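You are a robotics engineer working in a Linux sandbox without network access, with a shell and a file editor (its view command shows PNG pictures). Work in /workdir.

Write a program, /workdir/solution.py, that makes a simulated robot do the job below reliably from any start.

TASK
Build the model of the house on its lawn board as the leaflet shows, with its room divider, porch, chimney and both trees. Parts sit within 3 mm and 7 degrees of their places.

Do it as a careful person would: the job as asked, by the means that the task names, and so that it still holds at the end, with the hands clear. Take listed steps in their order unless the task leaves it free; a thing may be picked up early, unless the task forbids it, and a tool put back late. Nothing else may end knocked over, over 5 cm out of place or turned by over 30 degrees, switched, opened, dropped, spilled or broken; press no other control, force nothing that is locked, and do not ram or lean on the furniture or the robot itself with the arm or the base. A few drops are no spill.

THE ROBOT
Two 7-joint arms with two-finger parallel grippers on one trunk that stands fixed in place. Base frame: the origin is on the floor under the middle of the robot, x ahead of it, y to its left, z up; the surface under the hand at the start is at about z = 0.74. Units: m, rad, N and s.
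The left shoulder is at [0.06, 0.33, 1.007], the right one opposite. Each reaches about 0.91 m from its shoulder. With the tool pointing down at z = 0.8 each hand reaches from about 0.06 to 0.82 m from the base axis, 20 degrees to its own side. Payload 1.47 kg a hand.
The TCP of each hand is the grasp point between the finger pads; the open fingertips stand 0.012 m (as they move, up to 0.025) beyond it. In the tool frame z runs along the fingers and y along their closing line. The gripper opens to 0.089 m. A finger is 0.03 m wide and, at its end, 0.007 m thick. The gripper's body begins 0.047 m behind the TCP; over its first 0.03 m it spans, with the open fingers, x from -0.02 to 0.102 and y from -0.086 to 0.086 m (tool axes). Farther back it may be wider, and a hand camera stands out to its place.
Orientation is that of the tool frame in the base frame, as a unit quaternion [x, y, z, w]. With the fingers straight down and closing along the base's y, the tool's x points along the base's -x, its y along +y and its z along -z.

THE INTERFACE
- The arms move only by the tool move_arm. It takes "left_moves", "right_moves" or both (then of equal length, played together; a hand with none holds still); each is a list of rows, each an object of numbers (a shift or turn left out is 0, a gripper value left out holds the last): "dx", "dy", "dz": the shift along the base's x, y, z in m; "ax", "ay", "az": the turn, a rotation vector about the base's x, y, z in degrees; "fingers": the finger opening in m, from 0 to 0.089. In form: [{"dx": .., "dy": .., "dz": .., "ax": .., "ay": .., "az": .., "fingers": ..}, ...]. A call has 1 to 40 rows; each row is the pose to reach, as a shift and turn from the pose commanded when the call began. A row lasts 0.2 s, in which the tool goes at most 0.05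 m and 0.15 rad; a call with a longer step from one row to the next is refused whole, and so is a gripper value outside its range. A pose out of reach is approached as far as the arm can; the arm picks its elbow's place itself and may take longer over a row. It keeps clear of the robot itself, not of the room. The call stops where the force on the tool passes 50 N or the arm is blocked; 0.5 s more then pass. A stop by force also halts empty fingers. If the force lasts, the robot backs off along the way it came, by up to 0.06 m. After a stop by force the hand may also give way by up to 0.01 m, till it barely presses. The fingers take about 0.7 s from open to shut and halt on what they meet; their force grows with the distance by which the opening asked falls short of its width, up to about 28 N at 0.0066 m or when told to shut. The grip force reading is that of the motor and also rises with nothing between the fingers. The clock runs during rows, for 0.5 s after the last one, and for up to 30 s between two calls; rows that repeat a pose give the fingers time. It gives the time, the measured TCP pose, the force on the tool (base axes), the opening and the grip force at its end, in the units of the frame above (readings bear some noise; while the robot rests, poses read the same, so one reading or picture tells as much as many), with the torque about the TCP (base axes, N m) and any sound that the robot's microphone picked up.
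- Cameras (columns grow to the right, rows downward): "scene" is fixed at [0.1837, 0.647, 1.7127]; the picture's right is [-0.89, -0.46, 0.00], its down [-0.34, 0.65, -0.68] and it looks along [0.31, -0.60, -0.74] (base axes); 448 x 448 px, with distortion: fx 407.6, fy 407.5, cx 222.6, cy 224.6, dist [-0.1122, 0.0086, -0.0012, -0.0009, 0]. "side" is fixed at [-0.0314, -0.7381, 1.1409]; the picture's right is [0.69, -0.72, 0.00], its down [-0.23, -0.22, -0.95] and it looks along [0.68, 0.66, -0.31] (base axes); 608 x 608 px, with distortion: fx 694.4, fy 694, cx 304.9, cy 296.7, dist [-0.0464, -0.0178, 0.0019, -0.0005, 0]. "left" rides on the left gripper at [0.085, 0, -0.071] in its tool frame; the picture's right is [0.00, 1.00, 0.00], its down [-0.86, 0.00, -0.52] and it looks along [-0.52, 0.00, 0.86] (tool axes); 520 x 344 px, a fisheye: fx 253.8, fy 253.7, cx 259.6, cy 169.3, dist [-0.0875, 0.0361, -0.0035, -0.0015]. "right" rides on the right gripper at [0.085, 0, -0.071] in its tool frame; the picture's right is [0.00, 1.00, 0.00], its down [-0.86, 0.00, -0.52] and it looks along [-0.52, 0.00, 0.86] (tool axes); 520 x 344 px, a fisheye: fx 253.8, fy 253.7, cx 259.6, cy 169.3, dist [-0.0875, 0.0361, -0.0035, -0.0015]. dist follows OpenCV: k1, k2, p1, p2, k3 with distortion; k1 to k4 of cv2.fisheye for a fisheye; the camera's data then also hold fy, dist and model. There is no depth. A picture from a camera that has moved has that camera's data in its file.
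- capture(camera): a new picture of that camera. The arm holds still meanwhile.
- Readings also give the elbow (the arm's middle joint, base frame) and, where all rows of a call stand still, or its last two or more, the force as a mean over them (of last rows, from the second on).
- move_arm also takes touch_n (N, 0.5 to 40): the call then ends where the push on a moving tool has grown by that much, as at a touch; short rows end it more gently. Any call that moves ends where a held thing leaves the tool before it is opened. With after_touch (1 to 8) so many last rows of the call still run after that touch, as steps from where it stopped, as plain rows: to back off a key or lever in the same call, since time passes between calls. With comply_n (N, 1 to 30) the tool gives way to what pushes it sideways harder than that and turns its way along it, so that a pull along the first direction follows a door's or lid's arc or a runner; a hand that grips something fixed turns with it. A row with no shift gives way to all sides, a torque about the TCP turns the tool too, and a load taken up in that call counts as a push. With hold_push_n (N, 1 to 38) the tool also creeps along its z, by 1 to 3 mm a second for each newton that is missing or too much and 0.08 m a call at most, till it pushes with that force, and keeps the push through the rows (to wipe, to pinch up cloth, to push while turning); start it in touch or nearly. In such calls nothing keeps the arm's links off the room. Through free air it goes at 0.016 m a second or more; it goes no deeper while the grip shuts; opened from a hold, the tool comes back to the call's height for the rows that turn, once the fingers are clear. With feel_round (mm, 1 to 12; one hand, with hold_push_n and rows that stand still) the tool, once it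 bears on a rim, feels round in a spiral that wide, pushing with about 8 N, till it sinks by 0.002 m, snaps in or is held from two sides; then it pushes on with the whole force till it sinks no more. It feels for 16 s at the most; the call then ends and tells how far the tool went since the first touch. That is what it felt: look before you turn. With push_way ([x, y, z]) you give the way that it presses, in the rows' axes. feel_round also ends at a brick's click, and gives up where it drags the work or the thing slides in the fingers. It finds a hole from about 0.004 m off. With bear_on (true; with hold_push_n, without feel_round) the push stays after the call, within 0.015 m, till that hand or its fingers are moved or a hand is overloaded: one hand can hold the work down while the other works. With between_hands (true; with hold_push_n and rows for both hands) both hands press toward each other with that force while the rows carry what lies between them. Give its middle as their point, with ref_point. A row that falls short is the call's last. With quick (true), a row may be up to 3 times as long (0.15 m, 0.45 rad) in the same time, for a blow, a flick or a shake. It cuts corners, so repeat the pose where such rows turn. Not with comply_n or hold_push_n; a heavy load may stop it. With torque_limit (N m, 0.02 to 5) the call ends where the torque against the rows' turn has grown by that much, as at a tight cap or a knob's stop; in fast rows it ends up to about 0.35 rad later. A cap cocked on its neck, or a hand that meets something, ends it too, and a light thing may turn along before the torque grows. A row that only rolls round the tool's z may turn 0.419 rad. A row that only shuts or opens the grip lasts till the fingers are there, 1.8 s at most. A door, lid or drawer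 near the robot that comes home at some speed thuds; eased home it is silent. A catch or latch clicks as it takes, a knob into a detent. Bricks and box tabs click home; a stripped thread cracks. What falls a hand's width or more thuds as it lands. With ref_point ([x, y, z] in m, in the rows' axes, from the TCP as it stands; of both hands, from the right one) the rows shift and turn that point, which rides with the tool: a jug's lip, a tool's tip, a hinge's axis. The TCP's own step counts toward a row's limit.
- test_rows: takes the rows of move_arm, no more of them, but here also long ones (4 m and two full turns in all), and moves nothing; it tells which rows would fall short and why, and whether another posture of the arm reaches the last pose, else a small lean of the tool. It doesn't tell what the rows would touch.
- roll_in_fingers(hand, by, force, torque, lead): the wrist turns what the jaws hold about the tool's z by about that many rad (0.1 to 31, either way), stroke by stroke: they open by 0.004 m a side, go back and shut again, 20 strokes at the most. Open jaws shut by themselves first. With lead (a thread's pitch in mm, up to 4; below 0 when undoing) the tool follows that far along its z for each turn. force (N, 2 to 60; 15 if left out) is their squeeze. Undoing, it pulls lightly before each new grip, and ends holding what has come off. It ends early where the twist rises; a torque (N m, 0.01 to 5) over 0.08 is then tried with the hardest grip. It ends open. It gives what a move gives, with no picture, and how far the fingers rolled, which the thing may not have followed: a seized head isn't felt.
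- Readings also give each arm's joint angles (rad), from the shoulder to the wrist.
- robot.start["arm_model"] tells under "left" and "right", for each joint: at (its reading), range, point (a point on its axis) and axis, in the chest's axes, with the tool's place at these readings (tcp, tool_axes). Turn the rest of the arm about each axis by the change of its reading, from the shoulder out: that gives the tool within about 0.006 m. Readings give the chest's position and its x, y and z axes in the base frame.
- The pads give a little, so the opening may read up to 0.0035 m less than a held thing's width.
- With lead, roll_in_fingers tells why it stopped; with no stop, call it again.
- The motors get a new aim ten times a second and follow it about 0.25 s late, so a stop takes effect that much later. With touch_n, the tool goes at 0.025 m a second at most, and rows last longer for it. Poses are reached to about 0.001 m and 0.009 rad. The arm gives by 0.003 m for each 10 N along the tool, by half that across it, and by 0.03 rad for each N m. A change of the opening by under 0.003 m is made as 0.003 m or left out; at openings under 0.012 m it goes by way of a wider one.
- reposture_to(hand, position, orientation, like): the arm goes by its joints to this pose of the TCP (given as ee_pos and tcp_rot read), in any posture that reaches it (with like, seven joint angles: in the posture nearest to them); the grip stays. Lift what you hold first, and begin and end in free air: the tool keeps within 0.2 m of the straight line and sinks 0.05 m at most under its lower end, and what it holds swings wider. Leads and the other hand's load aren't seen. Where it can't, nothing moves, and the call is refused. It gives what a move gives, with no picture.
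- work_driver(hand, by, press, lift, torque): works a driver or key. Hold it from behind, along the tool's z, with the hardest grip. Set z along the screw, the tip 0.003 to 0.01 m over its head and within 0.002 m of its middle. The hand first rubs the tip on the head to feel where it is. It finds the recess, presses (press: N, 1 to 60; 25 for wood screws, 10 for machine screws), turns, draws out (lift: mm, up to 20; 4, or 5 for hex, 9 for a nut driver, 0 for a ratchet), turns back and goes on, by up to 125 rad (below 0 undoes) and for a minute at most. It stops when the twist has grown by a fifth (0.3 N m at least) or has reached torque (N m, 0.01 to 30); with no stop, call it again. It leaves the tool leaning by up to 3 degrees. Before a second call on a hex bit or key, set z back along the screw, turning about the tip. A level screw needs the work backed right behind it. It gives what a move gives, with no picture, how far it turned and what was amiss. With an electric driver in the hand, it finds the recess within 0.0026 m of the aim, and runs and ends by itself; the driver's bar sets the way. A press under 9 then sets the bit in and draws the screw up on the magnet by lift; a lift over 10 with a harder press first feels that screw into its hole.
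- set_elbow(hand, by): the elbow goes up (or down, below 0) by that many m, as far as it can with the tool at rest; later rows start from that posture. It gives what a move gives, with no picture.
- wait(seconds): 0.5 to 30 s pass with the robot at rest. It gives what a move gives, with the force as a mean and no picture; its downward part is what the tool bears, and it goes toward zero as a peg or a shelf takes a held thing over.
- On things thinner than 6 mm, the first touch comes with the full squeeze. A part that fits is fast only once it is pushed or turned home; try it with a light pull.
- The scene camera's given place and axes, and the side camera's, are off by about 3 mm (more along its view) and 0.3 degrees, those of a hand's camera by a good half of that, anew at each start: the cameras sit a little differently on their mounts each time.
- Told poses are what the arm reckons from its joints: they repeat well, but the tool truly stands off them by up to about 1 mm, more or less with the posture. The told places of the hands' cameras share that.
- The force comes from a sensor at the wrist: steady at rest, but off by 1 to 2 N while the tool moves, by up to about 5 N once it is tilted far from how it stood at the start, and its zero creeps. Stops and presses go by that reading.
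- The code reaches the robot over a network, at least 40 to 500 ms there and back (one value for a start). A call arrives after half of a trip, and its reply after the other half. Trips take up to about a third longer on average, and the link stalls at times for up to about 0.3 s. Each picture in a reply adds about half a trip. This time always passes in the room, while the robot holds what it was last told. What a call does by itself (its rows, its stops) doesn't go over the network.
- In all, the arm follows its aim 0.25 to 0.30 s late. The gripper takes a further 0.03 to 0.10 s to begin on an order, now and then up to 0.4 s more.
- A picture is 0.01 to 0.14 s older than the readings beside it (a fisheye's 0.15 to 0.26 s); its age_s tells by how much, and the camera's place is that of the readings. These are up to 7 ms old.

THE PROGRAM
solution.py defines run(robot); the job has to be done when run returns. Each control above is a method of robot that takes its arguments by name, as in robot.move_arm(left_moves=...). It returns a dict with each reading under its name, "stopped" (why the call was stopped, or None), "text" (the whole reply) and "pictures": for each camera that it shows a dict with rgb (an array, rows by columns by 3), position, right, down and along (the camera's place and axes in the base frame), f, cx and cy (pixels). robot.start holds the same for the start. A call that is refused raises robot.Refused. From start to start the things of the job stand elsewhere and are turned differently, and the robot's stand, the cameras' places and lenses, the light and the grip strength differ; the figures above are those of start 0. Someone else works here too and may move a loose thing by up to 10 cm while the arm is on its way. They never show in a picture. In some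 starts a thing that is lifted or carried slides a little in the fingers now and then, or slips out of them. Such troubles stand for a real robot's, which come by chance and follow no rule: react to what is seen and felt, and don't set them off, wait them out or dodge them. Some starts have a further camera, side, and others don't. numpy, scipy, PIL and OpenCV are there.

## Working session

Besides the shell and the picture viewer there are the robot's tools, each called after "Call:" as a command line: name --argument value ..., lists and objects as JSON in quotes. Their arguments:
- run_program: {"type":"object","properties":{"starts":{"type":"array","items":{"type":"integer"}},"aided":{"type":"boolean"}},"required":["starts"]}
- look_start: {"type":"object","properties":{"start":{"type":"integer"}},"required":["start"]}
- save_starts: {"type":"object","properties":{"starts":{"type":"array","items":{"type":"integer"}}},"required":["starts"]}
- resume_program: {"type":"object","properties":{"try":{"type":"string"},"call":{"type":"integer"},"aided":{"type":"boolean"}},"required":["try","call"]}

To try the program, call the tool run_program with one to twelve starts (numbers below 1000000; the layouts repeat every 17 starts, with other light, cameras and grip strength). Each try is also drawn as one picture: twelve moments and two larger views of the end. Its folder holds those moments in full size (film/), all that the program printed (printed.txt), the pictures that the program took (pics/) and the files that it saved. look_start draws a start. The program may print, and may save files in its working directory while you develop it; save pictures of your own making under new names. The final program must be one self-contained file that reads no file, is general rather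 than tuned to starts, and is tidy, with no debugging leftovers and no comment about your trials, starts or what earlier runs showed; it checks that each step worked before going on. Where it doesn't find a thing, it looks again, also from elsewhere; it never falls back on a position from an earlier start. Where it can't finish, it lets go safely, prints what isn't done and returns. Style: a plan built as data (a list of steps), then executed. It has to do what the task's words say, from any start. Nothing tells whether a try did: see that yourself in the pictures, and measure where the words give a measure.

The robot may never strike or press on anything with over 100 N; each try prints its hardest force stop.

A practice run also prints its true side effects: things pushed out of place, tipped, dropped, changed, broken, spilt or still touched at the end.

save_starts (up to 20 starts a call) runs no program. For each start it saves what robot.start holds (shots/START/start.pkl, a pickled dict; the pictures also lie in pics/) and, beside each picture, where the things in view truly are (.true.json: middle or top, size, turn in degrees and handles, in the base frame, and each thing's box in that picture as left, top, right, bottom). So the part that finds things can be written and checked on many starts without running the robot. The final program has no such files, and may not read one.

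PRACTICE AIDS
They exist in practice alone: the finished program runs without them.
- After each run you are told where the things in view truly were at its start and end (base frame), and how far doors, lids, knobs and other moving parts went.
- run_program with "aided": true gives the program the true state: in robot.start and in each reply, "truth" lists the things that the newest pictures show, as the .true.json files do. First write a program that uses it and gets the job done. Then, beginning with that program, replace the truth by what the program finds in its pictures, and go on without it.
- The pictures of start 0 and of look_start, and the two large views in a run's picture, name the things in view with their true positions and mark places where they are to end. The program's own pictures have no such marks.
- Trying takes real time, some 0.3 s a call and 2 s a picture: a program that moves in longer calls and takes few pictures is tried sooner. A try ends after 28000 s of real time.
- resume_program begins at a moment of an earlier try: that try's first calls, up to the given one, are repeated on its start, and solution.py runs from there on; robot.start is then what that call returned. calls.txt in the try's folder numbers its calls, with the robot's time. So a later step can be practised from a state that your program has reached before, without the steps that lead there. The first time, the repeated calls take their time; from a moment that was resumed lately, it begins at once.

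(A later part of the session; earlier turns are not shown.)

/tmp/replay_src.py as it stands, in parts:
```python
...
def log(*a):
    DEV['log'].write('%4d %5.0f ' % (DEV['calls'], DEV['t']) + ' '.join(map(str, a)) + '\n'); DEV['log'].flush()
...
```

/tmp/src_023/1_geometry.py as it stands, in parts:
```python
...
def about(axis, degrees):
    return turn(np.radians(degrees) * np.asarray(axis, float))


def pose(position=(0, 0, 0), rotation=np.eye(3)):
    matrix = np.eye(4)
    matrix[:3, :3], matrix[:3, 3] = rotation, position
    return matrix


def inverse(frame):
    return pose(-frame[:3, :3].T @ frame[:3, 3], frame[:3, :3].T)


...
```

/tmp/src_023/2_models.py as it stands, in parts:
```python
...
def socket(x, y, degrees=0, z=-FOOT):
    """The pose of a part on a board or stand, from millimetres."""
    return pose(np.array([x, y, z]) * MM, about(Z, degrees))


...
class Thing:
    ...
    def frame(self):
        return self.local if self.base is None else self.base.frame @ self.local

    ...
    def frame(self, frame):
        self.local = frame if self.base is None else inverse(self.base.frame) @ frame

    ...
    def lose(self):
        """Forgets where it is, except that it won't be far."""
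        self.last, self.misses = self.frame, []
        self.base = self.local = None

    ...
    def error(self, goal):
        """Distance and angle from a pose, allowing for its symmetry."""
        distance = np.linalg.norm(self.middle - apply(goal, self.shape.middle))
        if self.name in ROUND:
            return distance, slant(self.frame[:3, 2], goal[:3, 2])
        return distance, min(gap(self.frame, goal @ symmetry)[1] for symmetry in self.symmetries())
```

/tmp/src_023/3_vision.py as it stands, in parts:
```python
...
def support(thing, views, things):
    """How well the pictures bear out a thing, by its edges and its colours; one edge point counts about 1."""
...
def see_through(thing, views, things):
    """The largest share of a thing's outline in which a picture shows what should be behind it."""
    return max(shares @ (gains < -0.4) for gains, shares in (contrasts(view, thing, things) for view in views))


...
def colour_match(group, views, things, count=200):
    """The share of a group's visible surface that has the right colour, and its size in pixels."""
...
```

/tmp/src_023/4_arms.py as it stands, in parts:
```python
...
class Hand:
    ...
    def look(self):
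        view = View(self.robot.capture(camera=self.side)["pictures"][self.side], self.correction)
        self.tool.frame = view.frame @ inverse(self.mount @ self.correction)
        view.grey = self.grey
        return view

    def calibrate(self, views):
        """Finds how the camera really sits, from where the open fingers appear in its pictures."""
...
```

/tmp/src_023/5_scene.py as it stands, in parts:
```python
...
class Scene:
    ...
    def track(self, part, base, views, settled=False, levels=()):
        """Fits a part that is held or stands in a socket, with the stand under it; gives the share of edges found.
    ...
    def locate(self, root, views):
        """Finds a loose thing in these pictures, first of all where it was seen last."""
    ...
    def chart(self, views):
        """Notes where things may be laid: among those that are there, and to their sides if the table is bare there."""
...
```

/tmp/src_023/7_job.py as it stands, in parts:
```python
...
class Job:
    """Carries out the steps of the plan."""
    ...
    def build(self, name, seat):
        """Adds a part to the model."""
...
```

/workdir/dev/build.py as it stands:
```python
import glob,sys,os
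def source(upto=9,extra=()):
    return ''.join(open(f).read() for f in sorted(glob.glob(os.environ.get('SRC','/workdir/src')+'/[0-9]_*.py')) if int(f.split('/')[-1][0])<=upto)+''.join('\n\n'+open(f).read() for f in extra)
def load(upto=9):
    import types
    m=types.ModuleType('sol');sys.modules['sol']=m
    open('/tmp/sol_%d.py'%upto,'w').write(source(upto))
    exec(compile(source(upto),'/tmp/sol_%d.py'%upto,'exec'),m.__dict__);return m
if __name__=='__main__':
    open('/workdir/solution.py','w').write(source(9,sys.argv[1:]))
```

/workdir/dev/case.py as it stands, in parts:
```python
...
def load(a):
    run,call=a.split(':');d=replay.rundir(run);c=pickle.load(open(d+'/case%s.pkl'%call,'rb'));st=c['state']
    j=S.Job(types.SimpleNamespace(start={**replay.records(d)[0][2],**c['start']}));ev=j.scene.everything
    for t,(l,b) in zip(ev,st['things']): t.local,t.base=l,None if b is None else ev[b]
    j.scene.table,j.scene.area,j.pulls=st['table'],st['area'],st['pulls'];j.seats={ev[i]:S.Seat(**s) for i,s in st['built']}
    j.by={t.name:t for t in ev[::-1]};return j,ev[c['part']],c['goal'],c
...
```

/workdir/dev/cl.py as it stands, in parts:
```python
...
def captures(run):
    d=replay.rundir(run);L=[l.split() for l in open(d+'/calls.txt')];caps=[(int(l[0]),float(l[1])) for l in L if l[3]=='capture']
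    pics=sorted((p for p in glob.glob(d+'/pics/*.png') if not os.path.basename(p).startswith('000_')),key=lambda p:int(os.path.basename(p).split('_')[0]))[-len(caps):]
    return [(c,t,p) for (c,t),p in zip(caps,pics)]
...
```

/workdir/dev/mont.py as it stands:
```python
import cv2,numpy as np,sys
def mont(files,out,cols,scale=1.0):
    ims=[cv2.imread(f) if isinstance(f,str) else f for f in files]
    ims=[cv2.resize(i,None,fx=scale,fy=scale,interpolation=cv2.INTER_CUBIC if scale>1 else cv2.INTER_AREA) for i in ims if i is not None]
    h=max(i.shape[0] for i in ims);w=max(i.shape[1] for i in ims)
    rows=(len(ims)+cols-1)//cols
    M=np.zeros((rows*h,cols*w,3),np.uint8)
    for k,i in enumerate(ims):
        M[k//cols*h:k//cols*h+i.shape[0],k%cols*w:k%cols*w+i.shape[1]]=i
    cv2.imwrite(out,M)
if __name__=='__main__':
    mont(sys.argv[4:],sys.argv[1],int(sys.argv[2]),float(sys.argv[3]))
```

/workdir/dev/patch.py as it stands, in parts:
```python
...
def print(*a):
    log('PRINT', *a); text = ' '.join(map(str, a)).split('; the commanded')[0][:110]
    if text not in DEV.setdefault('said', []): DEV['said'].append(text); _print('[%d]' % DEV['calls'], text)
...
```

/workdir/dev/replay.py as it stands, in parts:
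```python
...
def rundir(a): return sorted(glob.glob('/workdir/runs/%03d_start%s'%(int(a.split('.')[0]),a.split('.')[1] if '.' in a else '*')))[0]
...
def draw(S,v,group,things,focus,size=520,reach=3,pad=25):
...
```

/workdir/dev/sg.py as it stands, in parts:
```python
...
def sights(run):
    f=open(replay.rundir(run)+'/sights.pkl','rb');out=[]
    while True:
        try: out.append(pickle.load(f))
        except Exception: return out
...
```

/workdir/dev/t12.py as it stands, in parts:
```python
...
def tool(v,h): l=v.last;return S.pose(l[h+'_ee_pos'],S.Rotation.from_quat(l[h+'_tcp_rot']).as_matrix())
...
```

View /workdir/view/a.png

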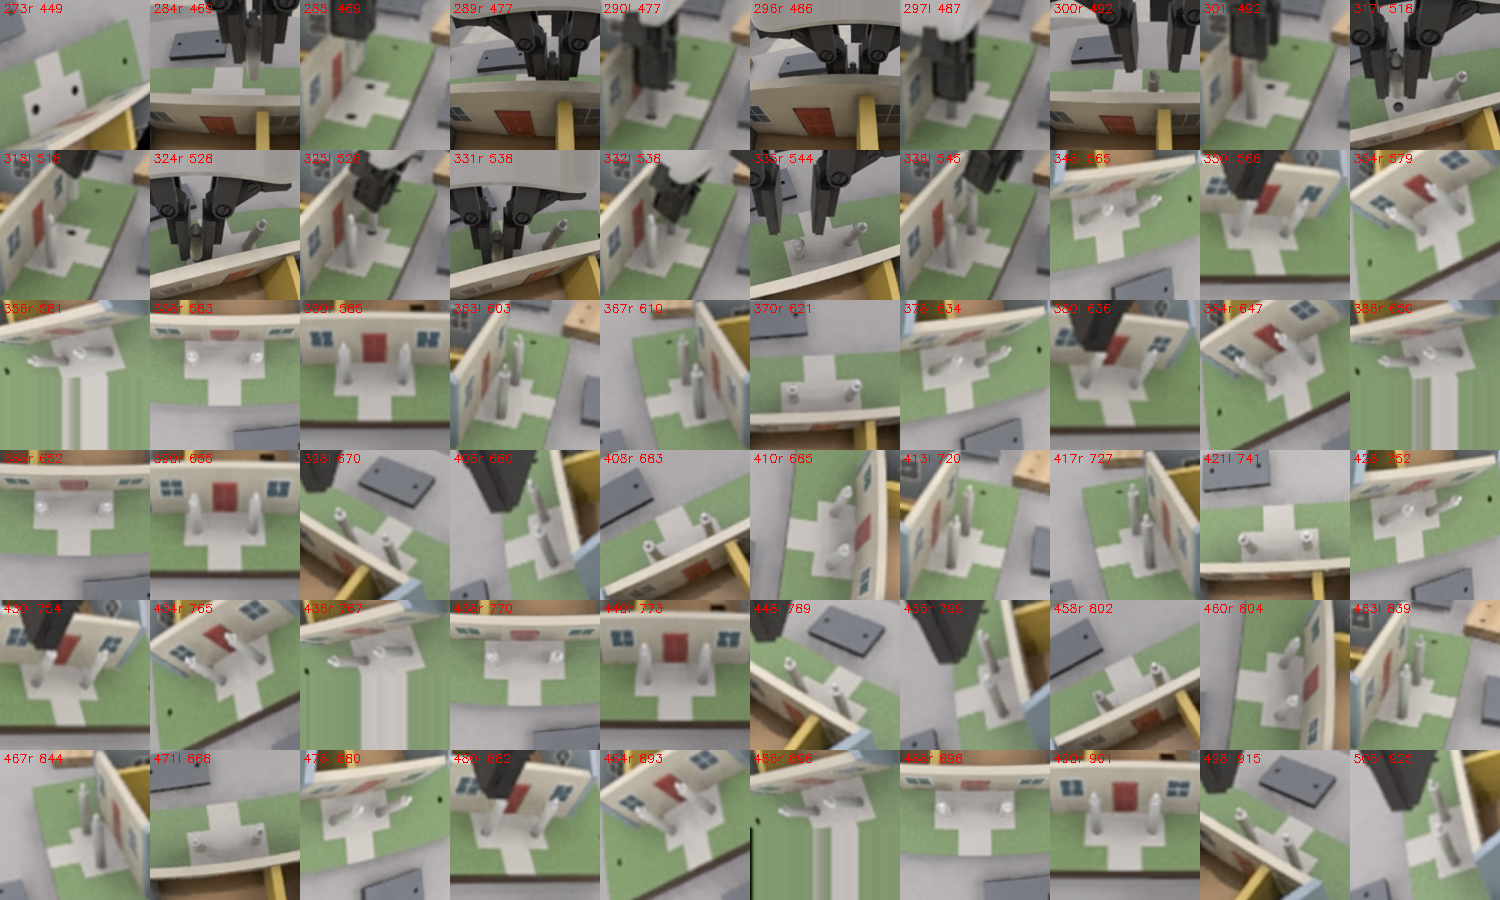

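```bash
cd /workdir; sed -n '/^class Thing/,$p' src/2_models.py; sed -n '/^class Thing/,$p' src/1_geometry.py; cat dev/fx.py dev/tr.py dev/sg.py; cat dev/patch.py
```

```text
class Thing:
    """Something on the table and where it is believed to be; it moves with its base, if it has one."""

    def __init__(self, name, shape, local=None, base=None):
        self.name, self.shape, self.local, self.base = name, shape, local, base
        self.grasped = None     # its pose in the fingers when they took it
        self.last, self.misses = None, []       # where it went astray, and where it was sought in vain since

    @property
    def frame(self):
        return self.local if self.base is None else self.base.frame @ self.local

    @frame.setter
    def frame(self, frame):
        self.local = frame if self.base is None else inverse(self.base.frame) @ frame

    @property
    def middle(self):
        return apply(self.frame, self.shape.middle)

    @property
    def stance(self):
        """Its pose once the fingers have it: they set a flat part upright that leans in its slot."""
        in_slot = self.base is not None and self.base.name != "tool" and self.name not in ROUND
        return upright(self.frame) if in_slot else self.frame

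    def attach(self, base):
        frame, self.base = self.frame, base
        self.frame = frame

    def lose(self):
        """Forgets where it is, except that it won't be far."""
        self.last, self.misses = self.frame, []
        self.base = self.local = None

    def doubt(self):
        """Forgets where it is, as it may never have been there."""
        self.misses.append(self.middle)
        self.base = self.local = None

    def odds(self, points):
        """How likely it is to have its middle at these points, from 0 to 1."""
        far = 0 if self.last is None else np.linalg.norm(points[..., :2] - self.last[:2, 3], axis=-1) / 0.2
        missed = sum(np.linalg.norm(points - miss, axis=-1) < 0.03 for miss in self.misses)
        return 0.4 ** missed / (1 + far ** 2)

    def symmetries(self):
        count = TURNS_ALIKE.get(self.name, 2)
        return np.array([pose(rotation=about(Z, 360 * k / count)) for k in range(count)])

    def attitudes(self):
        """The rotations in which it can rest on the table."""
        return [np.eye(3), *(about(*way) for way in LYING.get(self.name, [(X, 90), (Y, 90), (X, 180)]))]

    def nearness(self, attitude):
        """The cosine of the angle by which it would have to tip to get into an attitude."""
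        return np.max(self.symmetries()[:, :3, :3] @ self.frame[2, :3] @ attitude[2])

    def resting(self, rotation, level):
        """The pose over the origin in which it touches a level surface."""
        return pose((0, 0, level - (self.shape.hull @ rotation[2]).min()), rotation)

    def sits(self, base, place):
        """Whether it is in some place on a base; if so, it is from now on taken to be exactly there."""
        if self.local is None or np.any(np.greater(self.error(base.frame @ place), (2.7 * MM, 5))):
            return False
        self.base, self.local = base, place
        return True

    def is_under(self, others):
        """Whether one of some other things keeps it from being lifted."""
        return any(touches(self.shape, shifted(self.frame, Z * lift * MM), apply(other.frame, other.shape.cloud), -MM)
                   for other in others for lift in (8, 16, 24, 32))

    def error(self, goal):
        """Distance and angle from a pose, allowing for its symmetry."""
        distance = np.linalg.norm(self.middle - apply(goal, self.shape.middle))
        if self.name in ROUND:
            return distance, slant(self.frame[:3, 2], goal[:3, 2])
        return distance, min(gap(self.frame, goal @ symmetry)[1] for symmetry in self.symmetries())
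# fx.py run.start:call:name ... : re-runs recorded locates; picture in view/a.png
import pickle,glob,os,sys,cv2,numpy as np,replay,functools,time
import finds
from finds import S,err,crop,mont
@functools.lru_cache(4)
def index(run):
    d=replay.rundir(run);R=replay.records(d);caps=[k for k,r in enumerate(R) if r[0]=='capture']
    pics=sorted((p for p in glob.glob(d+'/pics/*.png') if not os.path.basename(p).startswith('000_')),key=lambda p:int(os.path.basename(p).split('_')[0]))[-len(caps):]
    f=open(d+'/finds.pkl','rb') if os.path.exists(d+'/finds.pkl') else None;recs=[]
    while True:
        try: recs.append(pickle.load(f))
        except Exception: break
    return dict(zip(caps,pics)),recs
NAMES=[t.name for t in S.Scene().everything]
def get(run,r):
    pics=index(run)[0];r=dict(r,views=[dict(v,image=cv2.imread(pics[v['call']])[...,::-1]) for v in r['views']])
    f='/tmp/fx_%d.pkl'%os.getpid();pickle.dump(r,open(f,'wb'));return finds.load(f)
def load(a,k=0):
    run,call,name=a.split(':')[:3];k=int((a.split(':')+[0])[3])
    return get(run,[r for r in index(run)[1] if r['views'][-1]['call']==int(call) and NAMES[r['part']].startswith(name)][k])
if __name__=='__main__':
    ims=[]
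    for n in sys.argv[1:]:
        r,sc,part,views,truth=load(n);W=[];m=sc.measure
        def measure(root,views):
            x=m(root,views);e=err(root,root.frame,truth);W.append('%d/%d c%.2f%s(%.0f,%.0f)'%(*x,S.colour_match(sc.group(root),views,sc.known)[0],'p' if root.name not in sc.stands and sc.is_propped(root) else '',*e));return x
        sc.measure=measure;ok=sc.locate(part,views);print(n,' '.join(W),'=>',ok and np.round(err(part,part.local,truth)),{(tuple(np.round(t['centre'],3).tolist()),t['tilt']) for t in truth})
        if not ok: part.local=None;ims.append(crop(part,views,np.array(truth[0]['centre']),n,300));continue
        c=part.middle;v=min(views,key=lambda v:np.linalg.norm(c-v.origin)*(1+np.linalg.norm(v.project(c)-v.centre)/200))
        ims.append(replay.draw(S,v,[part],sc.known,part,300,pad=20))
    mont(ims,'/workdir/view/a.png',5)
# tr.py run name from to : changes of the true pose (relative to the board) of things with that name
import sys,replay,numpy as np
R=replay.records(replay.rundir(sys.argv[1]));names=sys.argv[2].split(',');a,b=map(int,sys.argv[3:5]);last={};board=None
for k,(n,_,rep) in enumerate(R[:b]):
    T=rep.get('truth') or []
    for t in T:
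        if t['name']=='lawn board': board=np.array(t['centre'])
    if k<a or n!='capture' or board is None: continue
    for name in names:
        c=sorted((tuple(np.round((np.array(t['centre'])-board)*1e3).astype(int).tolist())+(t['tilt'],) for t in T if name in t['name']),key=lambda x:x[1])
        o=last.get(name)
        if c and (o is None or any(min(np.abs(np.subtract(x,y)).max() for y in o)>1 for x in c)): print(k,name,c);last[name]=c+[y for y in (o or []) if len(c)<len(o) and min(abs(y[1]-x[1]) for x in c)>20]
# sg.py run:call ... : re-runs recorded tracks (sights.pkl); picture in view/a.png
import sys,pickle,cv2,numpy as np,fx,replay,functools
from finds import S,mont,TRUE
@functools.lru_cache(4)
def sights(run):
    f=open(replay.rundir(run)+'/sights.pkl','rb');out=[]
    while True:
        try: out.append(pickle.load(f))
        except Exception: return out
def load(run,r):
    pics=fx.index(run)[0];sc=S.Scene();ev=sc.everything;sc.table=r['table'];part=ev[r['part']]
    for t,(l,b) in zip(ev,r['things']): t.local,t.base=l,None if b is None else ev[b]
    if r['tool'] is not None: part.base=S.Thing('tool',None,r['tool']);part.grasped=r['grasp']
    views=[]
    for d in r['views']:
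        v=S.View.__new__(S.View);v.__dict__.update(d);v.image=cv2.imread(pics[d['call']])[...,::-1].astype(np.float32);v._maps=None;v.table=sc.table
        v.grippers=[t for f,w in d['hands'] for t in (S.Thing('fingers',S.finger_shape(round(w,3)),f),S.Thing('body',S.gripper_shade(round(w,3)),f))];views.append(v)
    return sc,part,None if r['base'] is None else ev[r['base']],views
def error(r,part):
    c=[t for t in r['truth'] if t['name']==TRUE.get(part.name,part.name)]
    if not c: return None
    t=min(c,key=lambda t:np.linalg.norm(t['centre']-part.middle));return np.r_[(part.middle-t['centre'])*1e3,S.slant(part.frame[:3,2],S.Z),t['tilt']].round(1)
if __name__=='__main__':
    ims=[]
    for a in sys.argv[1:]:
        run,call,*name=a.split(':')
        for r in sights(run):
            if r['views'][-1]['call']==int(call) and (not name or fx.NAMES[r['part']].startswith(name[0])):
                sc,part,base,views=load(run,r);e0=error(r,part);s=sc.track(part,base,views,settled=r.get('settled',bool(name)),levels=r.get('levels',()));print(a,part.name,'%.2f'%s,e0,error(r,part))
                ims+=[replay.draw(S,v,[part],sc.known,part,300,pad=22) for v in views]
    mont(ims,'/workdir/view/a.png',4)
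# ---- development aids: log, record, checkpoints
import pickle, time, os, base64, traceback
np.set_printoptions(precision=1, suppress=True, linewidth=250)
DEV = dict(calls=0, t=0.0, truth=[], log=None, job=None, hook=None)
TRUE = {'board': 'lawn board', 'divider': 'room divider', 'gable': 'gable wall', 'door': 'model door', 'column': 'porch column', 'fir': 'model fir', 'maple': 'model maple', 'chimney': 'model chimney', 'canopy': 'porch canopy', 'roof': 'model roof', 'holder': 'small parts holder', 'rack': 'wall holder'}
def log(*a):
    DEV['log'].write('%4d %5.0f ' % (DEV['calls'], DEV['t']) + ' '.join(map(str, a)) + '\n'); DEV['log'].flush()
_print = print
def print(*a):
    log('PRINT', *a); text = ' '.join(map(str, a)).split('; the commanded')[0][:110]
    if text not in DEV.setdefault('said', []): DEV['said'].append(text); _print('[%d]' % DEV['calls'], text)
def vec(a, b):
    return np.r_[(b[:3, 3] - a[:3, 3]) / MM, np.degrees(turn_vector(b[:3, :3] @ a[:3, :3].T))]
def truth(thing):
    c = [t for t in DEV['truth'] if t['name'] == TRUE.get(thing.name, thing.name)]
    if not c or (thing.base or thing).local is None: return ''
    t = min(c, key=lambda t: np.linalg.norm(t['centre'] - thing.middle))
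    return 'true%s t%s' % ((thing.middle - t['centre']) / MM, t['tilt'])
class Recorder:
    def __init__(s, robot):
        s.r, s.start, s.Refused = robot, robot.start, robot.Refused
        s.f = None if vars(robot).get('fake') else open('rec.pkl', 'wb')
        s.save('start', {}, robot.start)
    def save(s, name, k, rep):
        if s.f:
            rep = dict(rep); rep['pictures'] = {c: {a: b for a, b in p.items() if a != 'rgb'} for c, p in (rep.get('pictures') or {}).items()}
            pickle.dump((name, k, rep), s.f); s.f.flush()
    def __getattr__(s, name):
        def call(**k):
            DEV['calls'] += 1
            if DEV['t'] - DEV.setdefault('t1', DEV['t']) > globals().get('CAP', 1500): raise SystemExit('dev time cap')
            if time.time() - DEV['t0'] > globals().get('REAL', 3300): raise SystemExit('dev real time cap')
            try: rep = getattr(s.r, name)(**k)
            except s.Refused as e:
                s.save(name, k, {'refused': str(e)}); log('REFUSED', name, e); raise
            s.save(name, k, rep); DEV['t'] = rep.get('time_s', DEV['t']); DEV['last'] = rep
            if name == 'capture': DEV['truth'] = rep.get('truth', [])
            extra = [l for l in rep['text'].split('\n') if l and not l.startswith(('time_s', 'left_', 'right_', 'chest', 'truth')) and 'joints allow' not in l]
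            if name != 'capture' and extra and extra != ['every row is in reach']: log('   text', name, ' / '.join(extra)[:260])
            return rep
        return call
def wrap(cls, name):
    def deco(f):
        old = getattr(cls, name); setattr(cls, name, lambda *a, **k: f(old, *a, **k))
    return deco
@wrap(Hand, 'move')
def _(old, h, *c, **k):
    a = h.frame
    try: return old(h, *c, **k)
    finally:
        r = DEV['last']
        log('  move', h.side[0], 'by', vec(a, c[-1])[:3], 'err', vec(c[-1], h.frame), 'F', r.get(h.side + '_wrist_force'), 'w%.1f' % (h.width / MM), k.get('touch', ''))
@wrap(Hand, 'grip')
def _(old, h, o):
    old(h, o); log('  grip', h.side[0], o, 'w%.1f' % (h.width / MM), 'F', DEV['last'][h.side + '_wrist_force'])
@wrap(Hand, 'reposture')
def _(old, h, g, q):
    old(h, g, q); log('  repo', h.side[0], g[:3, 3] / MM, 'err', vec(g, h.frame), 'like', q, 'got', np.array(DEV['last'][h.side + '_joint angles']))
@wrap(Hand, 'calibrate')
def _(old, h, v):
    old(h, v); log('calib', h.side, vec(np.eye(4), h.correction), h.grey)
@wrap(Job, 'look')
def _(old, j, h, *a, **k):
    v = old(j, h, *a, **k); v.truth, v.call, v.side, v.hands = DEV['truth'], DEV['calls'], h.side, [(e.frame, e.width) for e in j.hands]; return v
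_fit = fit
def fit(freedoms, views, things, **k):
    before = [f.members[0].frame for f in freedoms]
    counts = _fit(freedoms, views, things, **k)
    out = []
    if DEV.get('quiet'): return counts
    for f, b in zip(freedoms, before):
        m = f.members[0]
        if isinstance(m, Thing):
            out.append('%s %s %s c%.2f %s' % (m.name, vec(b, m.frame), sum(counts[t] for t in f.members), colour_match(f.members, views, things)[0], truth(m)))
        else: out.append('cam %s' % vec(b, m.frame))
    if things and not (len(freedoms) == 1 and freedoms[0].members[0].base): log('  fit', [v.call for v in views], ' | '.join(out))
    if DEV['hook']: DEV['hook'](freedoms, views, things, counts)
    return counts
@wrap(Scene, 'locate')
def _(old, s, root, views, *a):
    ev = s.everything; t = time.time(); before = root.local; DEV['quiet'] = True; DEV['weighs'] = []
    rec = dict(part=ev.index(root), table=s.table, bounds=s.bounds, things=[(t.local, ev.index(t.base) if t.base in ev else None) if t.base is None or t.base in ev else (None, None) for t in ev],
               views=[dict(call=v.call, side=v.side, frame=v.frame, grey=v.grey, focal=v.focal, centre=v.centre, distortion=v.distortion, hands=v.hands, truth=v.truth) for v in views])
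    try: r = old(s, root, views, *a)
    finally: DEV['quiet'] = False
    rec['old'] = root.local if r else None
    with open(DEV.get('casedir', '') + 'finds.pkl', 'ab') as f: pickle.dump(rec, f)
    keep, DEV['truth'] = DEV['truth'], [t for v in views for t in v.truth]
    log(' locate', root.name, '%d views' % len(views), r, *((root.middle / MM, 'tilt %.0f' % slant(root.frame[:3, 2], Z), truth(root), 'NEW' if before is None else vec(before, root.frame)) if r else ()), DEV['weighs'], '%.1fs' % (time.time() - t))
    DEV['truth'] = keep; return r
@wrap(Scene, 'weigh')
def _(old, s, root, views):
    r = old(s, root, views); DEV.get('weighs', []).append('%d/%.2f' % r); return r
@wrap(Job, 'take')
def _(old, j, part, plan):
    h = plan.hand; a, b = plan.start @ plan.hold, plan.goal @ plan.hold
    log('TAKE', part.name, h.side, 'tilt %.0f/%.0f stretch %.2f/%.2f' % (slant(a[:3, 2], -Z), slant(b[:3, 2], -Z), h.arm.stretch(a), h.arm.stretch(b)), 'hold', plan.hold[:3, 3] / MM, 'to', plan.goal[:3, 3] / MM)
    DEV['grasp'] = (None,)
    return old(j, part, plan)
@wrap(Job, 'sight')
def _(old, j, hands, part, base, *a, **k):
    r = old(j, hands, part, base, *a, **k)
    if base: rel = inverse(base.frame) @ part.frame; log(' sight', part.name, 'on', base.name, rel[:3, 3] / MM, 'lean', np.degrees(rel[:2, 2]), 'yaw %.1f' % np.degrees(np.arctan2(rel[1, 0], rel[0, 0])), truth(part))
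    return r
@wrap(Scene, 'track')
def _(old, s, part, base, views, *a, **k):
    ev = s.everything; held = part.base.name == 'tool'
    if held and DEV.get('grasp', (None,))[0] is not part: DEV['grasp'] = (part, part.local)
    if not held: DEV['grasp'] = (None,)
    rec = dict(part=ev.index(part), base=ev.index(base) if base else None, table=s.table, tool=part.base.frame if held else None, grasp=part.grasped, truth=DEV['truth'], settled=k.get('settled', bool(a and a[0])), levels=k.get('levels', ()),
               things=[(t.local, ev.index(t.base) if t.base in ev else None) for t in ev],
               views=[dict(call=v.call, side=v.side, frame=v.frame, grey=v.grey, focal=v.focal, centre=v.centre, distortion=v.distortion, hands=v.hands) for v in views])
    with open(DEV.get('sightfile', 'sights.pkl'), 'ab') as f: pickle.dump(rec, f)
    r = DEV['share'] = old(s, part, base, views, *a, **k)
    c = [t for t in DEV['truth'] if t['name'] == TRUE.get(part.name, part.name)]
    if held and c:
        t = min(c, key=lambda t: np.linalg.norm(t['centre'] - part.middle)); g = DEV['grasp'][1]
        log('  inhand', part.name, 'true', (apply(inverse(part.base.frame), np.array(t['centre'])) - apply(g, part.shape.middle)) / MM,
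            'est', (apply(part.local, part.shape.middle) - apply(g, part.shape.middle)) / MM, vec(g, part.local)[3:], 'tilt', t['tilt'], '%.0f' % slant((part.base.frame @ g)[:3, 2], Z))
    return r
def state(j):
    ev = j.scene.everything
    return dict(things=[(t.local, ev.index(t.base) if t.base in ev else None) for t in ev], table=j.scene.table, area=j.scene.area, bounds=j.scene.bounds, pulls=j.pulls,
                built=[(ev.index(p), s.__dict__) for p, s in j.seats.items()], hands=[(h.mount, h.correction, h.grey) for h in j.hands])
def restore(j, st):
    ev = j.scene.everything
    for t, (l, b) in zip(ev, st['things']): t.local, t.base = l, None if b is None else ev[b]
    j.scene.table, j.scene.area, j.pulls = st['table'], st['area'], st['pulls']
    j.scene.bounds = st.get('bounds', j.scene.bounds)
    j.seats = {ev[i]: Seat(**s) for i, s in st['built']}
    for h, v in zip(j.hands, st['hands']): h.mount, h.correction, h.grey = v
DEPTH = [0]
for _name in {step[0] for step in PLAN}:
    @wrap(Job, _name)
    def _(old, j, *a, _name=_name):
        if not DEPTH[0]:
            DEV['job'] = j; k = DEV['step'] = DEV.get('step', -1) + 1
            if DEV.get('resume'): restore(j, DEV.pop('resume'))
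            log('STEP', k, _name, *a[:1], j.scene.area.ravel() / MM if k == 1 else '', 'real %.0f cpu %.0f' % (time.time() - DEV['t0'], time.process_time()))
            if k and DEV.get('save'): pickle.dump(dict(state=state(j), step=k, call=DEV['calls'], start=DEV['start']), open('step%d.pkl' % k, 'wb'))
        DEPTH[0] += 1
        try: return old(j, *a)
        finally: DEPTH[0] -= 1
DROPPED = set()
@wrap(Job, 'carry')
def _(old, j, hand, part, goal, route=None):
    if 'DROP' in globals() and route and part not in DROPPED and (part.name.split()[0] in DROP[1] or DROP[1] == 'all'):
        DROPPED.add(part); rng = DEV.setdefault('rng', np.random.default_rng(int(abs(DEV['seed']) * 1e6)))
        if rng.random() < DROP[0]:
            old(j, hand, part, goal, route[:max(1, int(len(route) * rng.uniform(0.15, 0.9)))])
            hand.read(hand.robot.move_arm(**hand.rows([shifted(hand.frame, k * 0.004 * unit(route[-1][:3, 3] - route[0][:3, 3])) for k in range(1, 7)], fingers=min(hand.pinch.width + 0.005, WIDE_OPEN))))
            hand.shift(0.03 * Z); hand.grip(0)
            raise Trouble('FORCED DROP')
    return old(j, hand, part, goal, route)
@wrap(Job, 'build')
def _(old, j, name, seat):
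    try: old(j, name, seat)
    except Trouble as e:
        if 'DROP' not in globals(): raise
        raise SystemExit('GAVE UP %s' % e)
_run = run
def run(robot):
    DEV['log'] = open(vars(robot).get('logfile', 'log.txt'), 'w'); DEV['t0'] = time.time(); DEV['save'] = not vars(robot).get('fake')
    r = Recorder(robot); DEV['seed'] = sum(r.start['left_ee_pos']) + np.mean(r.start['pictures']['left']['rgb'])
    if 'RESUME' in globals():
        ck = pickle.loads(base64.b64decode(RESUME)); DEV['resume'], DEV['step'], DEV['calls'] = ck['state'], ck['step'] - 1, ck['call']
        del PLAN[:ck['step']]
        now = r.wait(seconds=0.5); r.start = {**ck['start'], **{k: v for k, v in now.items() if k != 'pictures'}}
    DEV['start'] = {'arm_model': r.start['arm_model'], 'pictures': {h: {**r.start['pictures'][h], 'rgb': np.zeros((2, 2, 3))} for h in HANDS}}
    if 'LAST' in globals(): del PLAN[LAST + 1 - (DEV.get('step', -1) + 1):]
    try: _run(r)
    except SystemExit as e: print(e)
    except Exception:
        log(traceback.format_exc()); print('CRASH', traceback.format_exc().strip().split('\n')[-1])
    log('END real %.0f cpu %.0f' % (time.time() - DEV['t0'], time.process_time()))
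@wrap(Job, 'choose')
def _(old, j, part, goal):
    if part.base is None:
        c = [t for t in DEV['truth'] if t['name'] == TRUE.get(part.name, part.name)]
        pickle.dump(dict(state=state(j), part=j.scene.everything.index(part), goal=goal, start=DEV['start'], truth=c), open(DEV.get('casedir', '') + 'case%d.pkl' % DEV['calls'], 'wb'))
    return old(j, part, goal)
@wrap(Job, 'withdraw')
def _(old, j):
    import sys
    if sys.exc_info()[1] is not None and not isinstance(sys.exc_info()[1], Trouble): log(traceback.format_exc()); print('CRASH', traceback.format_exc().strip().split('\n')[-3][:100])
    return old(j)
@wrap(Scene, 'confirm')
def _(old, s, part, views, *a, **k):
    base, f = part.base, part.frame; see = see_through(part, views, s.known); size = colour_match([part], views, s.known)[1]
    keep, DEV['truth'] = DEV['truth'], [t for v in views for t in v.truth]
    old(s, part, views, *a, **k)
    log(' confirm', part.name, 'size %.0f see %.2f share %.2f' % (size, see, DEV.get('share', 0)), 'LOST' if part.local is None else vec(f, part.frame), truth(part)); DEV['truth'] = keep
@wrap(Job, 'slide')
def _(old, j, part):
    log('SLIDE', part.name); return old(j, part)
@wrap(Hand, 'rub')
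def _(old, h, way, force):
    a = h.frame; old(h, way, force); log('  rub', way / MM, vec(a, h.frame)[:3])
@wrap(Job, 'hand_over')
def _(old, j, part, *a):
    log('HANDOVER', part.name); return old(j, part, *a)
@wrap(Job, 'set_aside')
def _(old, j, hand, part):
    log('SET ASIDE', part.name); return old(j, hand, part)
@wrap(Planner, 'route')
def _(old, *a):
    if 't0' in DEV and time.time() - DEV['t0'] > globals().get('REAL', 3300): raise SystemExit('dev real time cap')
    return old(*a)
@wrap(Job, 'find')
def _(old, j, root):
    try: return old(j, root)
    except Trouble as e:
        if 'DROP' in globals() and 'nowhere' in str(e): raise SystemExit(str(e))
        raise
@wrap(Hand, 'hover')
def _(old, h, height):
    a = h.frame; old(h, height); log('  hover', '%.1f' % (height / MM), vec(a, h.frame)[:3])
```

```bash
cd /workdir/dev; cat > cr.py <<'EOF'
# helpers to rebuild scenes from a clean run
import os,json,glob,cv2,numpy as np,build,replay,cl,pickle
S=build.load(7)
class Clean:
    def __init__(s,run):
        s.caps={c:p for c,t,p in cl.captures(run)};d=replay.rundir(run)
        s.mount=S.pose((0.085,0,-0.071),S.Rotation.from_matrix(np.array([[0,1,0],[-0.857,0,-0.515],[-0.515,0,0.857]]).T).as_matrix())
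        st=pickle.load(open('/workdir/shots/0/start.pkl','rb'))
        s.hands={}
        class R: start=st
        s.job=S.Job(R);s.sc=s.job.scene
        for h in s.job.hands: s.hands[h.side]=h
        calls=sorted(s.caps)[:8];s.survey=[]
        for half in (calls[:4],calls[4:]):
            vs=[s.view(c,tint=True) for c in half];s.hands[s.side(half[0])].calibrate(vs);s.survey+=vs
        for root in s.sc.loose*2:
            if s.sc.locate(root,s.survey) and root is s.job.board: s.sc.table=root.frame[2,3]-S.BOARD_HEIGHT*S.MM
        s.sc.chart(s.survey)
    def side(s,c): return os.path.basename(s.caps[c]).split('_')[1][:-4]
    def place(s,c,width=0.0887):
        h=s.hands[s.side(c)];h.tool.frame=cl.view(s.caps[c],S).frame@S.inverse(h.mount);h.width=width
    def view(s,c,width=0.0887,tint=False):
        p=s.caps[c];h=s.hands[s.side(c)];pic=json.load(open(p[:-3]+'json'));pic['rgb']=cv2.imread(p)[...,::-1]
        class R:
            def capture(**k): return {'pictures':{h.side:pic}}
        h.robot=R;h.width=width;v=s.job.look(h,tint);v.call=c;return v
    def seat(s,n):
        for _,name,seat in [x for x in S.PLAN if x[0]=='build'][:n]:
            part=next(p for p in s.sc.parts if p.name==name and p not in s.job.seats);s.job.seats[part]=seat;part.base=s.job.board;part.local=seat.place
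        return part,seat
EOF
cat > x.py <<'EOF'
from cr import *
from mont import mont
np.set_printoptions(precision=2,suppress=True)
c=Clean('23.148');sc=c.sc;part,seat=c.seat(8);b=c.job.board
print(b.middle);b.local=None;c.place(335,.021);c.place(336)
b.local=S.pose((0.60,-0.10,0.76),S.about(S.Z,-90))
vs=[c.view(k) for k in (358,360)];print(sc.locate(b,vs),b.middle)
c.place(335,.021);c.place(336)
vs=[c.view(335,.021),c.view(336)];print(sc.locate(b,vs),b.middle)
print(S.colour_match([part],vs,sc.known),S.see_through(part,vs,sc.known));ims=[replay.draw(S,v,[part],sc.known,part,300,pad=22) for v in vs]
print(sc.track(part,b,vs),S.see_through(part,vs,sc.known),part.error(b.frame@seat.place));ims+=[replay.draw(S,v,[part],sc.known,part,300,pad=22) for v in vs]
for calls in ((348,350,354,356,358,360),(378,380,384,386,388,390)):
    calls=[k for k in sorted(c.caps) if calls[0]-6<=k<=calls[-1]]
    vs=[c.view(k) for k in calls];part.base=b;part.local=seat.place;part.lose();ws=[];w=sc.weigh
    def weigh(root,views):
        r=w(root,views)
        if root is part: ws.append((round(r[0]),round(r[1],2),np.round(part.error(b.frame@seat.place)*np.array([1e3,1]),1).tolist()))
        return r
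    sc.weigh=weigh;sc.locate(b,vs);print(calls,sc.locate(part,vs),part.local is not None and part.error(b.frame@seat.place),ws);del sc.weigh
    if part.local is not None: ims+=[replay.draw(S,v,[part],sc.known,part,300,pad=22) for v in vs[-2:]]
mont(ims,'/workdir/view/a.png',4)
EOF
export OMP_NUM_THREADS=1 OPENBLAS_NUM_THREADS=1; time python3 x.py
```

```text
[ 0.63 -0.1   0.75]
True [ 0.63 -0.1   0.75]
True [ 0.63 -0.1   0.75]
(np.float64(0.7008520365853738), np.float64(663.0730752828025)) 0.0
0.6046511627906976 0.0 (np.float64(0.0004984737929377199), np.float64(0.27141655294661715))
[344, 346, 348, 350, 354, 356, 358, 360] True (np.float64(0.05561661364282782), np.float64(1.4481618805737144)) [(8, np.float64(0.62), [36.6, 90.0]), (1, np.float64(0.56), [27.0, 0.1]), (0, 0, [54.0, 89.9]), (29, np.float64(0.84), [4.5, 1.4]), (8, np.float64(0.65), [43.5, 90.0]), (0, 0, [58.5, 89.9]), (1, np.float64(0.53), [23.1, 35.0]), (8, np.float64(0.61), [38.3, 90.0]), (3, np.float64(0.58), [13.7, 49.7]), (10, np.float64(0.66), [35.5, 90.0]), (6, np.float64(0.62), [34.4, 90.0]), (39, np.float64(0.91), [1.8, 0.8]), (2, np.float64(0.63), [12.0, 0.1]), (12, np.float64(0.68), [8.4, 0.2]), (1, np.float64(0.51), [13.6, 0.1]), (40, np.float64(0.95), [55.6, 1.4]), (28, np.float64(0.85), [0.7, 0.9]), (7, np.float64(0.82), [55.6, 180.0]), (6, np.float64(0.77), [55.1, 180.0])]
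[374, 376, 378, 380, 384, 386, 388, 390] True (np.float64(0.002457952109121442), np.float64(1.7268125632729263)) [(57, np.float64(0.92), [2.5, 1.7]), (6, np.float64(0.57), [38.8, 90.0]), (4, np.float64(0.54), [43.0, 90.0]), (1, np.float64(0.69), [27.8, 0.1]), (15, np.float64(0.81), [36.0, 90.0]), (0, 0, [55.6, 89.9]), (57, np.float64(0.9), [2.8, 0.6]), (7, np.float64(0.58), [38.8, 90.0]), (2, np.float64(0.57), [22.5, 117.5]), (0, 0, [22.3, 62.9]), (2, np.float64(0.54), [14.4, 144.9]), (1, np.float64(0.54), [12.3, 0.1]), (38, np.float64(0.83), [2.3, 0.9]), (1, np.float64(0.68), [27.7, 0.1]), (42, np.float64(0.97), [55.7, 0.1]), (2, np.float64(0.78), [56.4, 0.1]), (39, np.float64(0.85), [1.4, 1.0]), (5, np.float64(0.71), [1.9, 180.0]), (2, np.float64(0.54), [8.4, 180.0])]
real	0m53.196s
user	0m49.849s
sys	0m3.175s
```

```bash
cd /workdir/runs; python3 - <<'EOF'
import glob,re,collections,numpy as np
D=collections.defaultdict(list)
for f in sorted(glob.glob('0[12][0-9]_*/log.txt')):
    if f[:3]<'016': continue
    for l in open(f):
        m=re.match(r'\s*(\d+)\s+\d+\s+confirm (.*) size (\d+) see ([\d.]+) share ([\d.]+) (.*)',l)
        if m and int(m[3])>120: D[m[2]].append((float(m[5]),float(m[4]),'LOST' in m[6],f[:3]+'.'+f[9:].split('/')[0],m[1],m[6][-40:]))
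for n,L in D.items():
    s=np.array([x[0] for x in L if not x[2]]);print(n,len(L),np.percentile(s,[0,2,10,50]).round(2))
    for x in L:
        if x[2]: print('    ',x)
EOF
```

```text
divider 132 [0.7  0.76 0.81 0.89]
door 28 [0.83 0.84 0.87 0.92]
doorway wall 128 [0.7  0.8  0.87 0.92]
window wall 123 [0.87 0.89 0.91 0.95]
gable 182 [0.59 0.8  0.84 0.88]
column 100 [0.51 0.55 0.6  0.71]
     (0.47, 0.0, True, '020.119', '406', 'LOST ')
     (0.45, 0.0, True, '021.136', '526', 'LOST ')
canopy 24 [0.74 0.77 0.81 0.94]
     (0.36, 0.14, True, '021.133', '538', 'LOST ')
roof 20 [0.76 0.81 0.89 0.92]
chimney 45 [0.65 0.65 0.72 0.84]
     (0.39, 0.04, True, '021.133', '955', 'LOST ')
maple 44 [0.91 0.92 0.94 0.96]
fir 34 [0.85 0.86 0.88 0.93]
```

```bash
cd /workdir/dev; cat > x.py <<'EOF'
import sys,glob,numpy as np,sg,fx
from finds import S
seats=[S.socket(-28,-54),S.socket(28,-54)]
k,n=map(int,sys.argv[1].split('/'))
for d in sorted(glob.glob('/workdir/runs/02[01]_*'))[k::n]:
    run='%d.%s'%(int(d.split('/')[-1][:3]),d.split('start')[-1])
    for r in sg.sights(run):
        if fx.NAMES[r['part']]!='column' or r['tool'] is not None or r['base']!=0: continue
        sc,part,base,views=sg.load(run,r);sc.track(part,base,views,settled=r.get('settled',False));e=sg.error(r,part)
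        sc,part,base,views=sg.load(run,r)
        def test(p,tag):
            f=p.frame;size=S.colour_match([p],views,sc.known);see0=S.see_through(p,views,sc.known);sup0=S.support(p,views,sc.known)
            s=sc.track(p,base,views,settled=r.get('settled',False))
            print(tag,run,r['views'][-1]['call'],'size %.0f cm %.2f see0 %.2f sup0 %.0f share %.2f see %.2f sup %.0f'%(size[1],size[0],see0,sup0,s,S.see_through(p,views,sc.known),S.support(p,views,sc.known)),np.round(p.error(f)*np.array([1e3,1]),1),flush=True)
        test(part,'IN ')
        other=[p for p in sc.parts if p.name=='column' and p is not part][0]
        if other.base is not base:
            other.base=base;other.local=max(seats,key=lambda s:np.linalg.norm(s[:3,3]-part.local[:3,3]));test(other,'OUT')
EOF
export OMP_NUM_THREADS=1 OPENBLAS_NUM_THREADS=1; (python3 x.py 0/2 > /tmp/a0 2>&1 & python3 x.py 1/2 > /tmp/a1 2>&1; wait); cat /tmp/a0 /tmp/a1 | grep OUT | sort -k14 -n | tail -30; cat /tmp/a0 /tmp/a1 | grep IN | sort -k13 -n | head -20; cat /tmp/a0 /tmp/a1 | grep -v "^IN\|^OUT" | head
```

```text
OUT 20.119 406 size 400 cm 0.54 see0 0.00 sup0 47 share 0.44 see 0.00 sup 48 [0. 0.]
OUT 20.122 332 size 638 cm 0.03 see0 0.56 sup0 -115 share 0.13 see 0.21 sup -37 [ 8. 14.]
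OUT 20.122 378 size 400 cm 0.44 see0 0.64 sup0 -91 share 0.45 see 0.30 sup -49 [ 7. 12.]
OUT 20.122 392 size 401 cm 0.44 see0 0.63 sup0 -89 share 0.47 see 0.32 sup -53 [ 7. 12.]
OUT 20.122 406 size 399 cm 0.45 see0 0.63 sup0 -89 share 0.43 see 0.31 sup -51 [ 7. 13.]
OUT 20.122 442 size 401 cm 0.44 see0 0.63 sup0 -89 share 0.54 see 0.36 sup -51 [ 6. 12.]
OUT 20.123 446 size 649 cm 0.02 see0 0.55 sup0 -111 share 0.21 see 0.26 sup -38 [ 8. 13.]
OUT 20.124 341 size 834 cm 0.28 see0 0.44 sup0 -94 share 0.46 see 0.19 sup -20 [ 8. 14.]
OUT 20.124 384 size 400 cm 0.43 see0 0.65 sup0 -91 share 0.49 see 0.36 sup -54 [ 7. 12.]
OUT 20.124 419 size 400 cm 0.43 see0 0.66 sup0 -90 share 0.32 see 0.36 sup -58 [ 7. 13.]
OUT 20.124 453 size 400 cm 0.43 see0 0.65 sup0 -89 share 0.34 see 0.36 sup -55 [ 7. 13.]
OUT 20.124 487 size 401 cm 0.44 see0 0.65 sup0 -90 share 0.42 see 0.33 sup -51 [ 8. 14.]
OUT 20.124 497 size 403 cm 0.44 see0 0.64 sup0 -90 share 0.34 see 0.32 sup -55 [ 8. 13.]
OUT 20.124 509 size 401 cm 0.43 see0 0.64 sup0 -92 share 0.40 see 0.36 sup -56 [ 7. 13.]
OUT 20.125 281 size 647 cm 0.03 see0 0.54 sup0 -118 share 0.20 see 0.18 sup -34 [ 8. 14.]
OUT 21.126 323 size 635 cm 0.04 see0 0.54 sup0 -114 share 0.18 see 0.23 sup -38 [ 8. 13.]
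OUT 21.128 518 size 639 cm 0.03 see0 0.54 sup0 -106 share 0.11 see 0.20 sup -36 [ 8. 14.]
OUT 21.129 336 size 628 cm 0.05 see0 0.55 sup0 -120 share 0.24 see 0.26 sup -40 [ 8. 14.]
OUT 21.130 292 size 635 cm 0.04 see0 0.56 sup0 -113 share 0.18 see 0.24 sup -42 [ 8. 13.]
OUT 21.131 315 size 649 cm 0.04 see0 0.55 sup0 -119 share 0.12 see 0.19 sup -42 [ 8. 13.]
OUT 21.131 361 size 406 cm 0.46 see0 0.64 sup0 -90 share 0.40 see 0.37 sup -55 [ 7. 13.]
OUT 21.131 371 size 404 cm 0.47 see0 0.64 sup0 -88 share 0.35 see 0.38 sup -56 [ 7. 12.]
OUT 21.132 278 size 659 cm 0.02 see0 0.53 sup0 -115 share 0.20 see 0.22 sup -35 [ 8. 14.]
OUT 21.133 386 size 884 cm 0.28 see0 0.55 sup0 -95 share 0.38 see 0.21 sup -32 [ 8. 14.]
OUT 21.135 358 size 636 cm 0.04 see0 0.56 sup0 -110 share 0.26 see 0.19 sup -31 [ 8. 14.]
OUT 21.135 404 size 396 cm 0.44 see0 0.64 sup0 -91 share 0.31 see 0.41 sup -64 [ 7. 12.]
OUT 21.135 414 size 396 cm 0.44 see0 0.64 sup0 -90 share 0.38 see 0.36 sup -54 [ 7. 13.]
OUT 21.136 557 size 397 cm 0.50 see0 0.00 sup0 52 share 0.79 see 0.00 sup 51 [0. 0.]
OUT 21.136 612 size 395 cm 0.48 see0 0.00 sup0 57 share 0.76 see 0.00 sup 56 [0. 0.]
OUT 21.137 426 size 1011 cm 0.35 see0 0.56 sup0 -125 share 0.27 see 0.61 sup -92 [ 7. 14.]
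IN  21.136 526 size 663 cm 0.72 see0 0.00 sup0 53 share 0.45 see 0.00 sup 53 [0. 0.]
IN  20.119 406 size 400 cm 0.54 see0 0.00 sup0 48 share 0.47 see 0.00 sup 47 [0. 0.]
IN  20.125 316 size 688 cm 0.75 see0 0.00 sup0 53 share 0.51 see 0.00 sup 57 [0. 0.]
IN  21.133 422 size 691 cm 0.75 see0 0.00 sup0 52 share 0.53 see 0.00 sup 54 [0. 0.]
IN  20.115 348 size 684 cm 0.71 see0 0.00 sup0 55 share 0.55 see 0.00 sup 55 [0. 1.]
IN  20.114 492 size 683 cm 0.67 see0 0.00 sup0 51 share 0.57 see 0.00 sup 55 [0. 0.]
IN  20.115 315 size 727 cm 0.38 see0 0.01 sup0 14 share 0.57 see 0.00 sup 19 [1. 0.]
IN  20.115 357 size 401 cm 0.59 see0 0.00 sup0 54 share 0.57 see 0.00 sup 53 [0. 0.]
IN  20.118 276 size 774 cm 0.36 see0 0.00 sup0 19 share 0.58 see 0.00 sup 25 [0. 1.]
IN  20.118 320 size 406 cm 0.47 see0 0.00 sup0 45 share 0.60 see 0.00 sup 44 [0. 0.]
IN  20.119 406 size 430 cm 0.51 see0 0.00 sup0 51 share 0.60 see 0.00 sup 51 [0. 0.]
IN  21.132 322 size 402 cm 0.53 see0 0.00 sup0 57 share 0.60 see 0.00 sup 57 [0. 0.]
IN  21.133 589 size 155 cm 0.34 see0 0.00 sup0 -0 share 0.60 see 0.00 sup -0 [0. 0.]
IN  21.133 589 size 163 cm 0.47 see0 0.00 sup0 -0 share 0.60 see 0.00 sup -0 [0. 0.]
IN  21.133 602 size 145 cm 0.47 see0 0.00 sup0 -0 share 0.60 see 0.00 sup -0 [0. 0.]
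IN  21.133 602 size 160 cm 0.46 see0 0.00 sup0 0 share 0.60 see 0.00 sup 0 [0. 0.]
IN  21.129 380 size 400 cm 0.56 see0 0.00 sup0 59 share 0.61 see 0.00 sup 59 [0. 0.]
IN  21.128 518 size 738 cm 0.30 see0 0.02 sup0 28 share 0.62 see 0.00 sup 26 [0. 0.]
IN  20.115 357 size 430 cm 0.55 see0 0.00 sup0 56 share 0.64 see 0.00 sup 56 [0. 0.]
IN  21.126 366 size 400 cm 0.50 see0 0.00 sup0 53 share 0.64 see 0.00 sup 53 [0. 0.]
```

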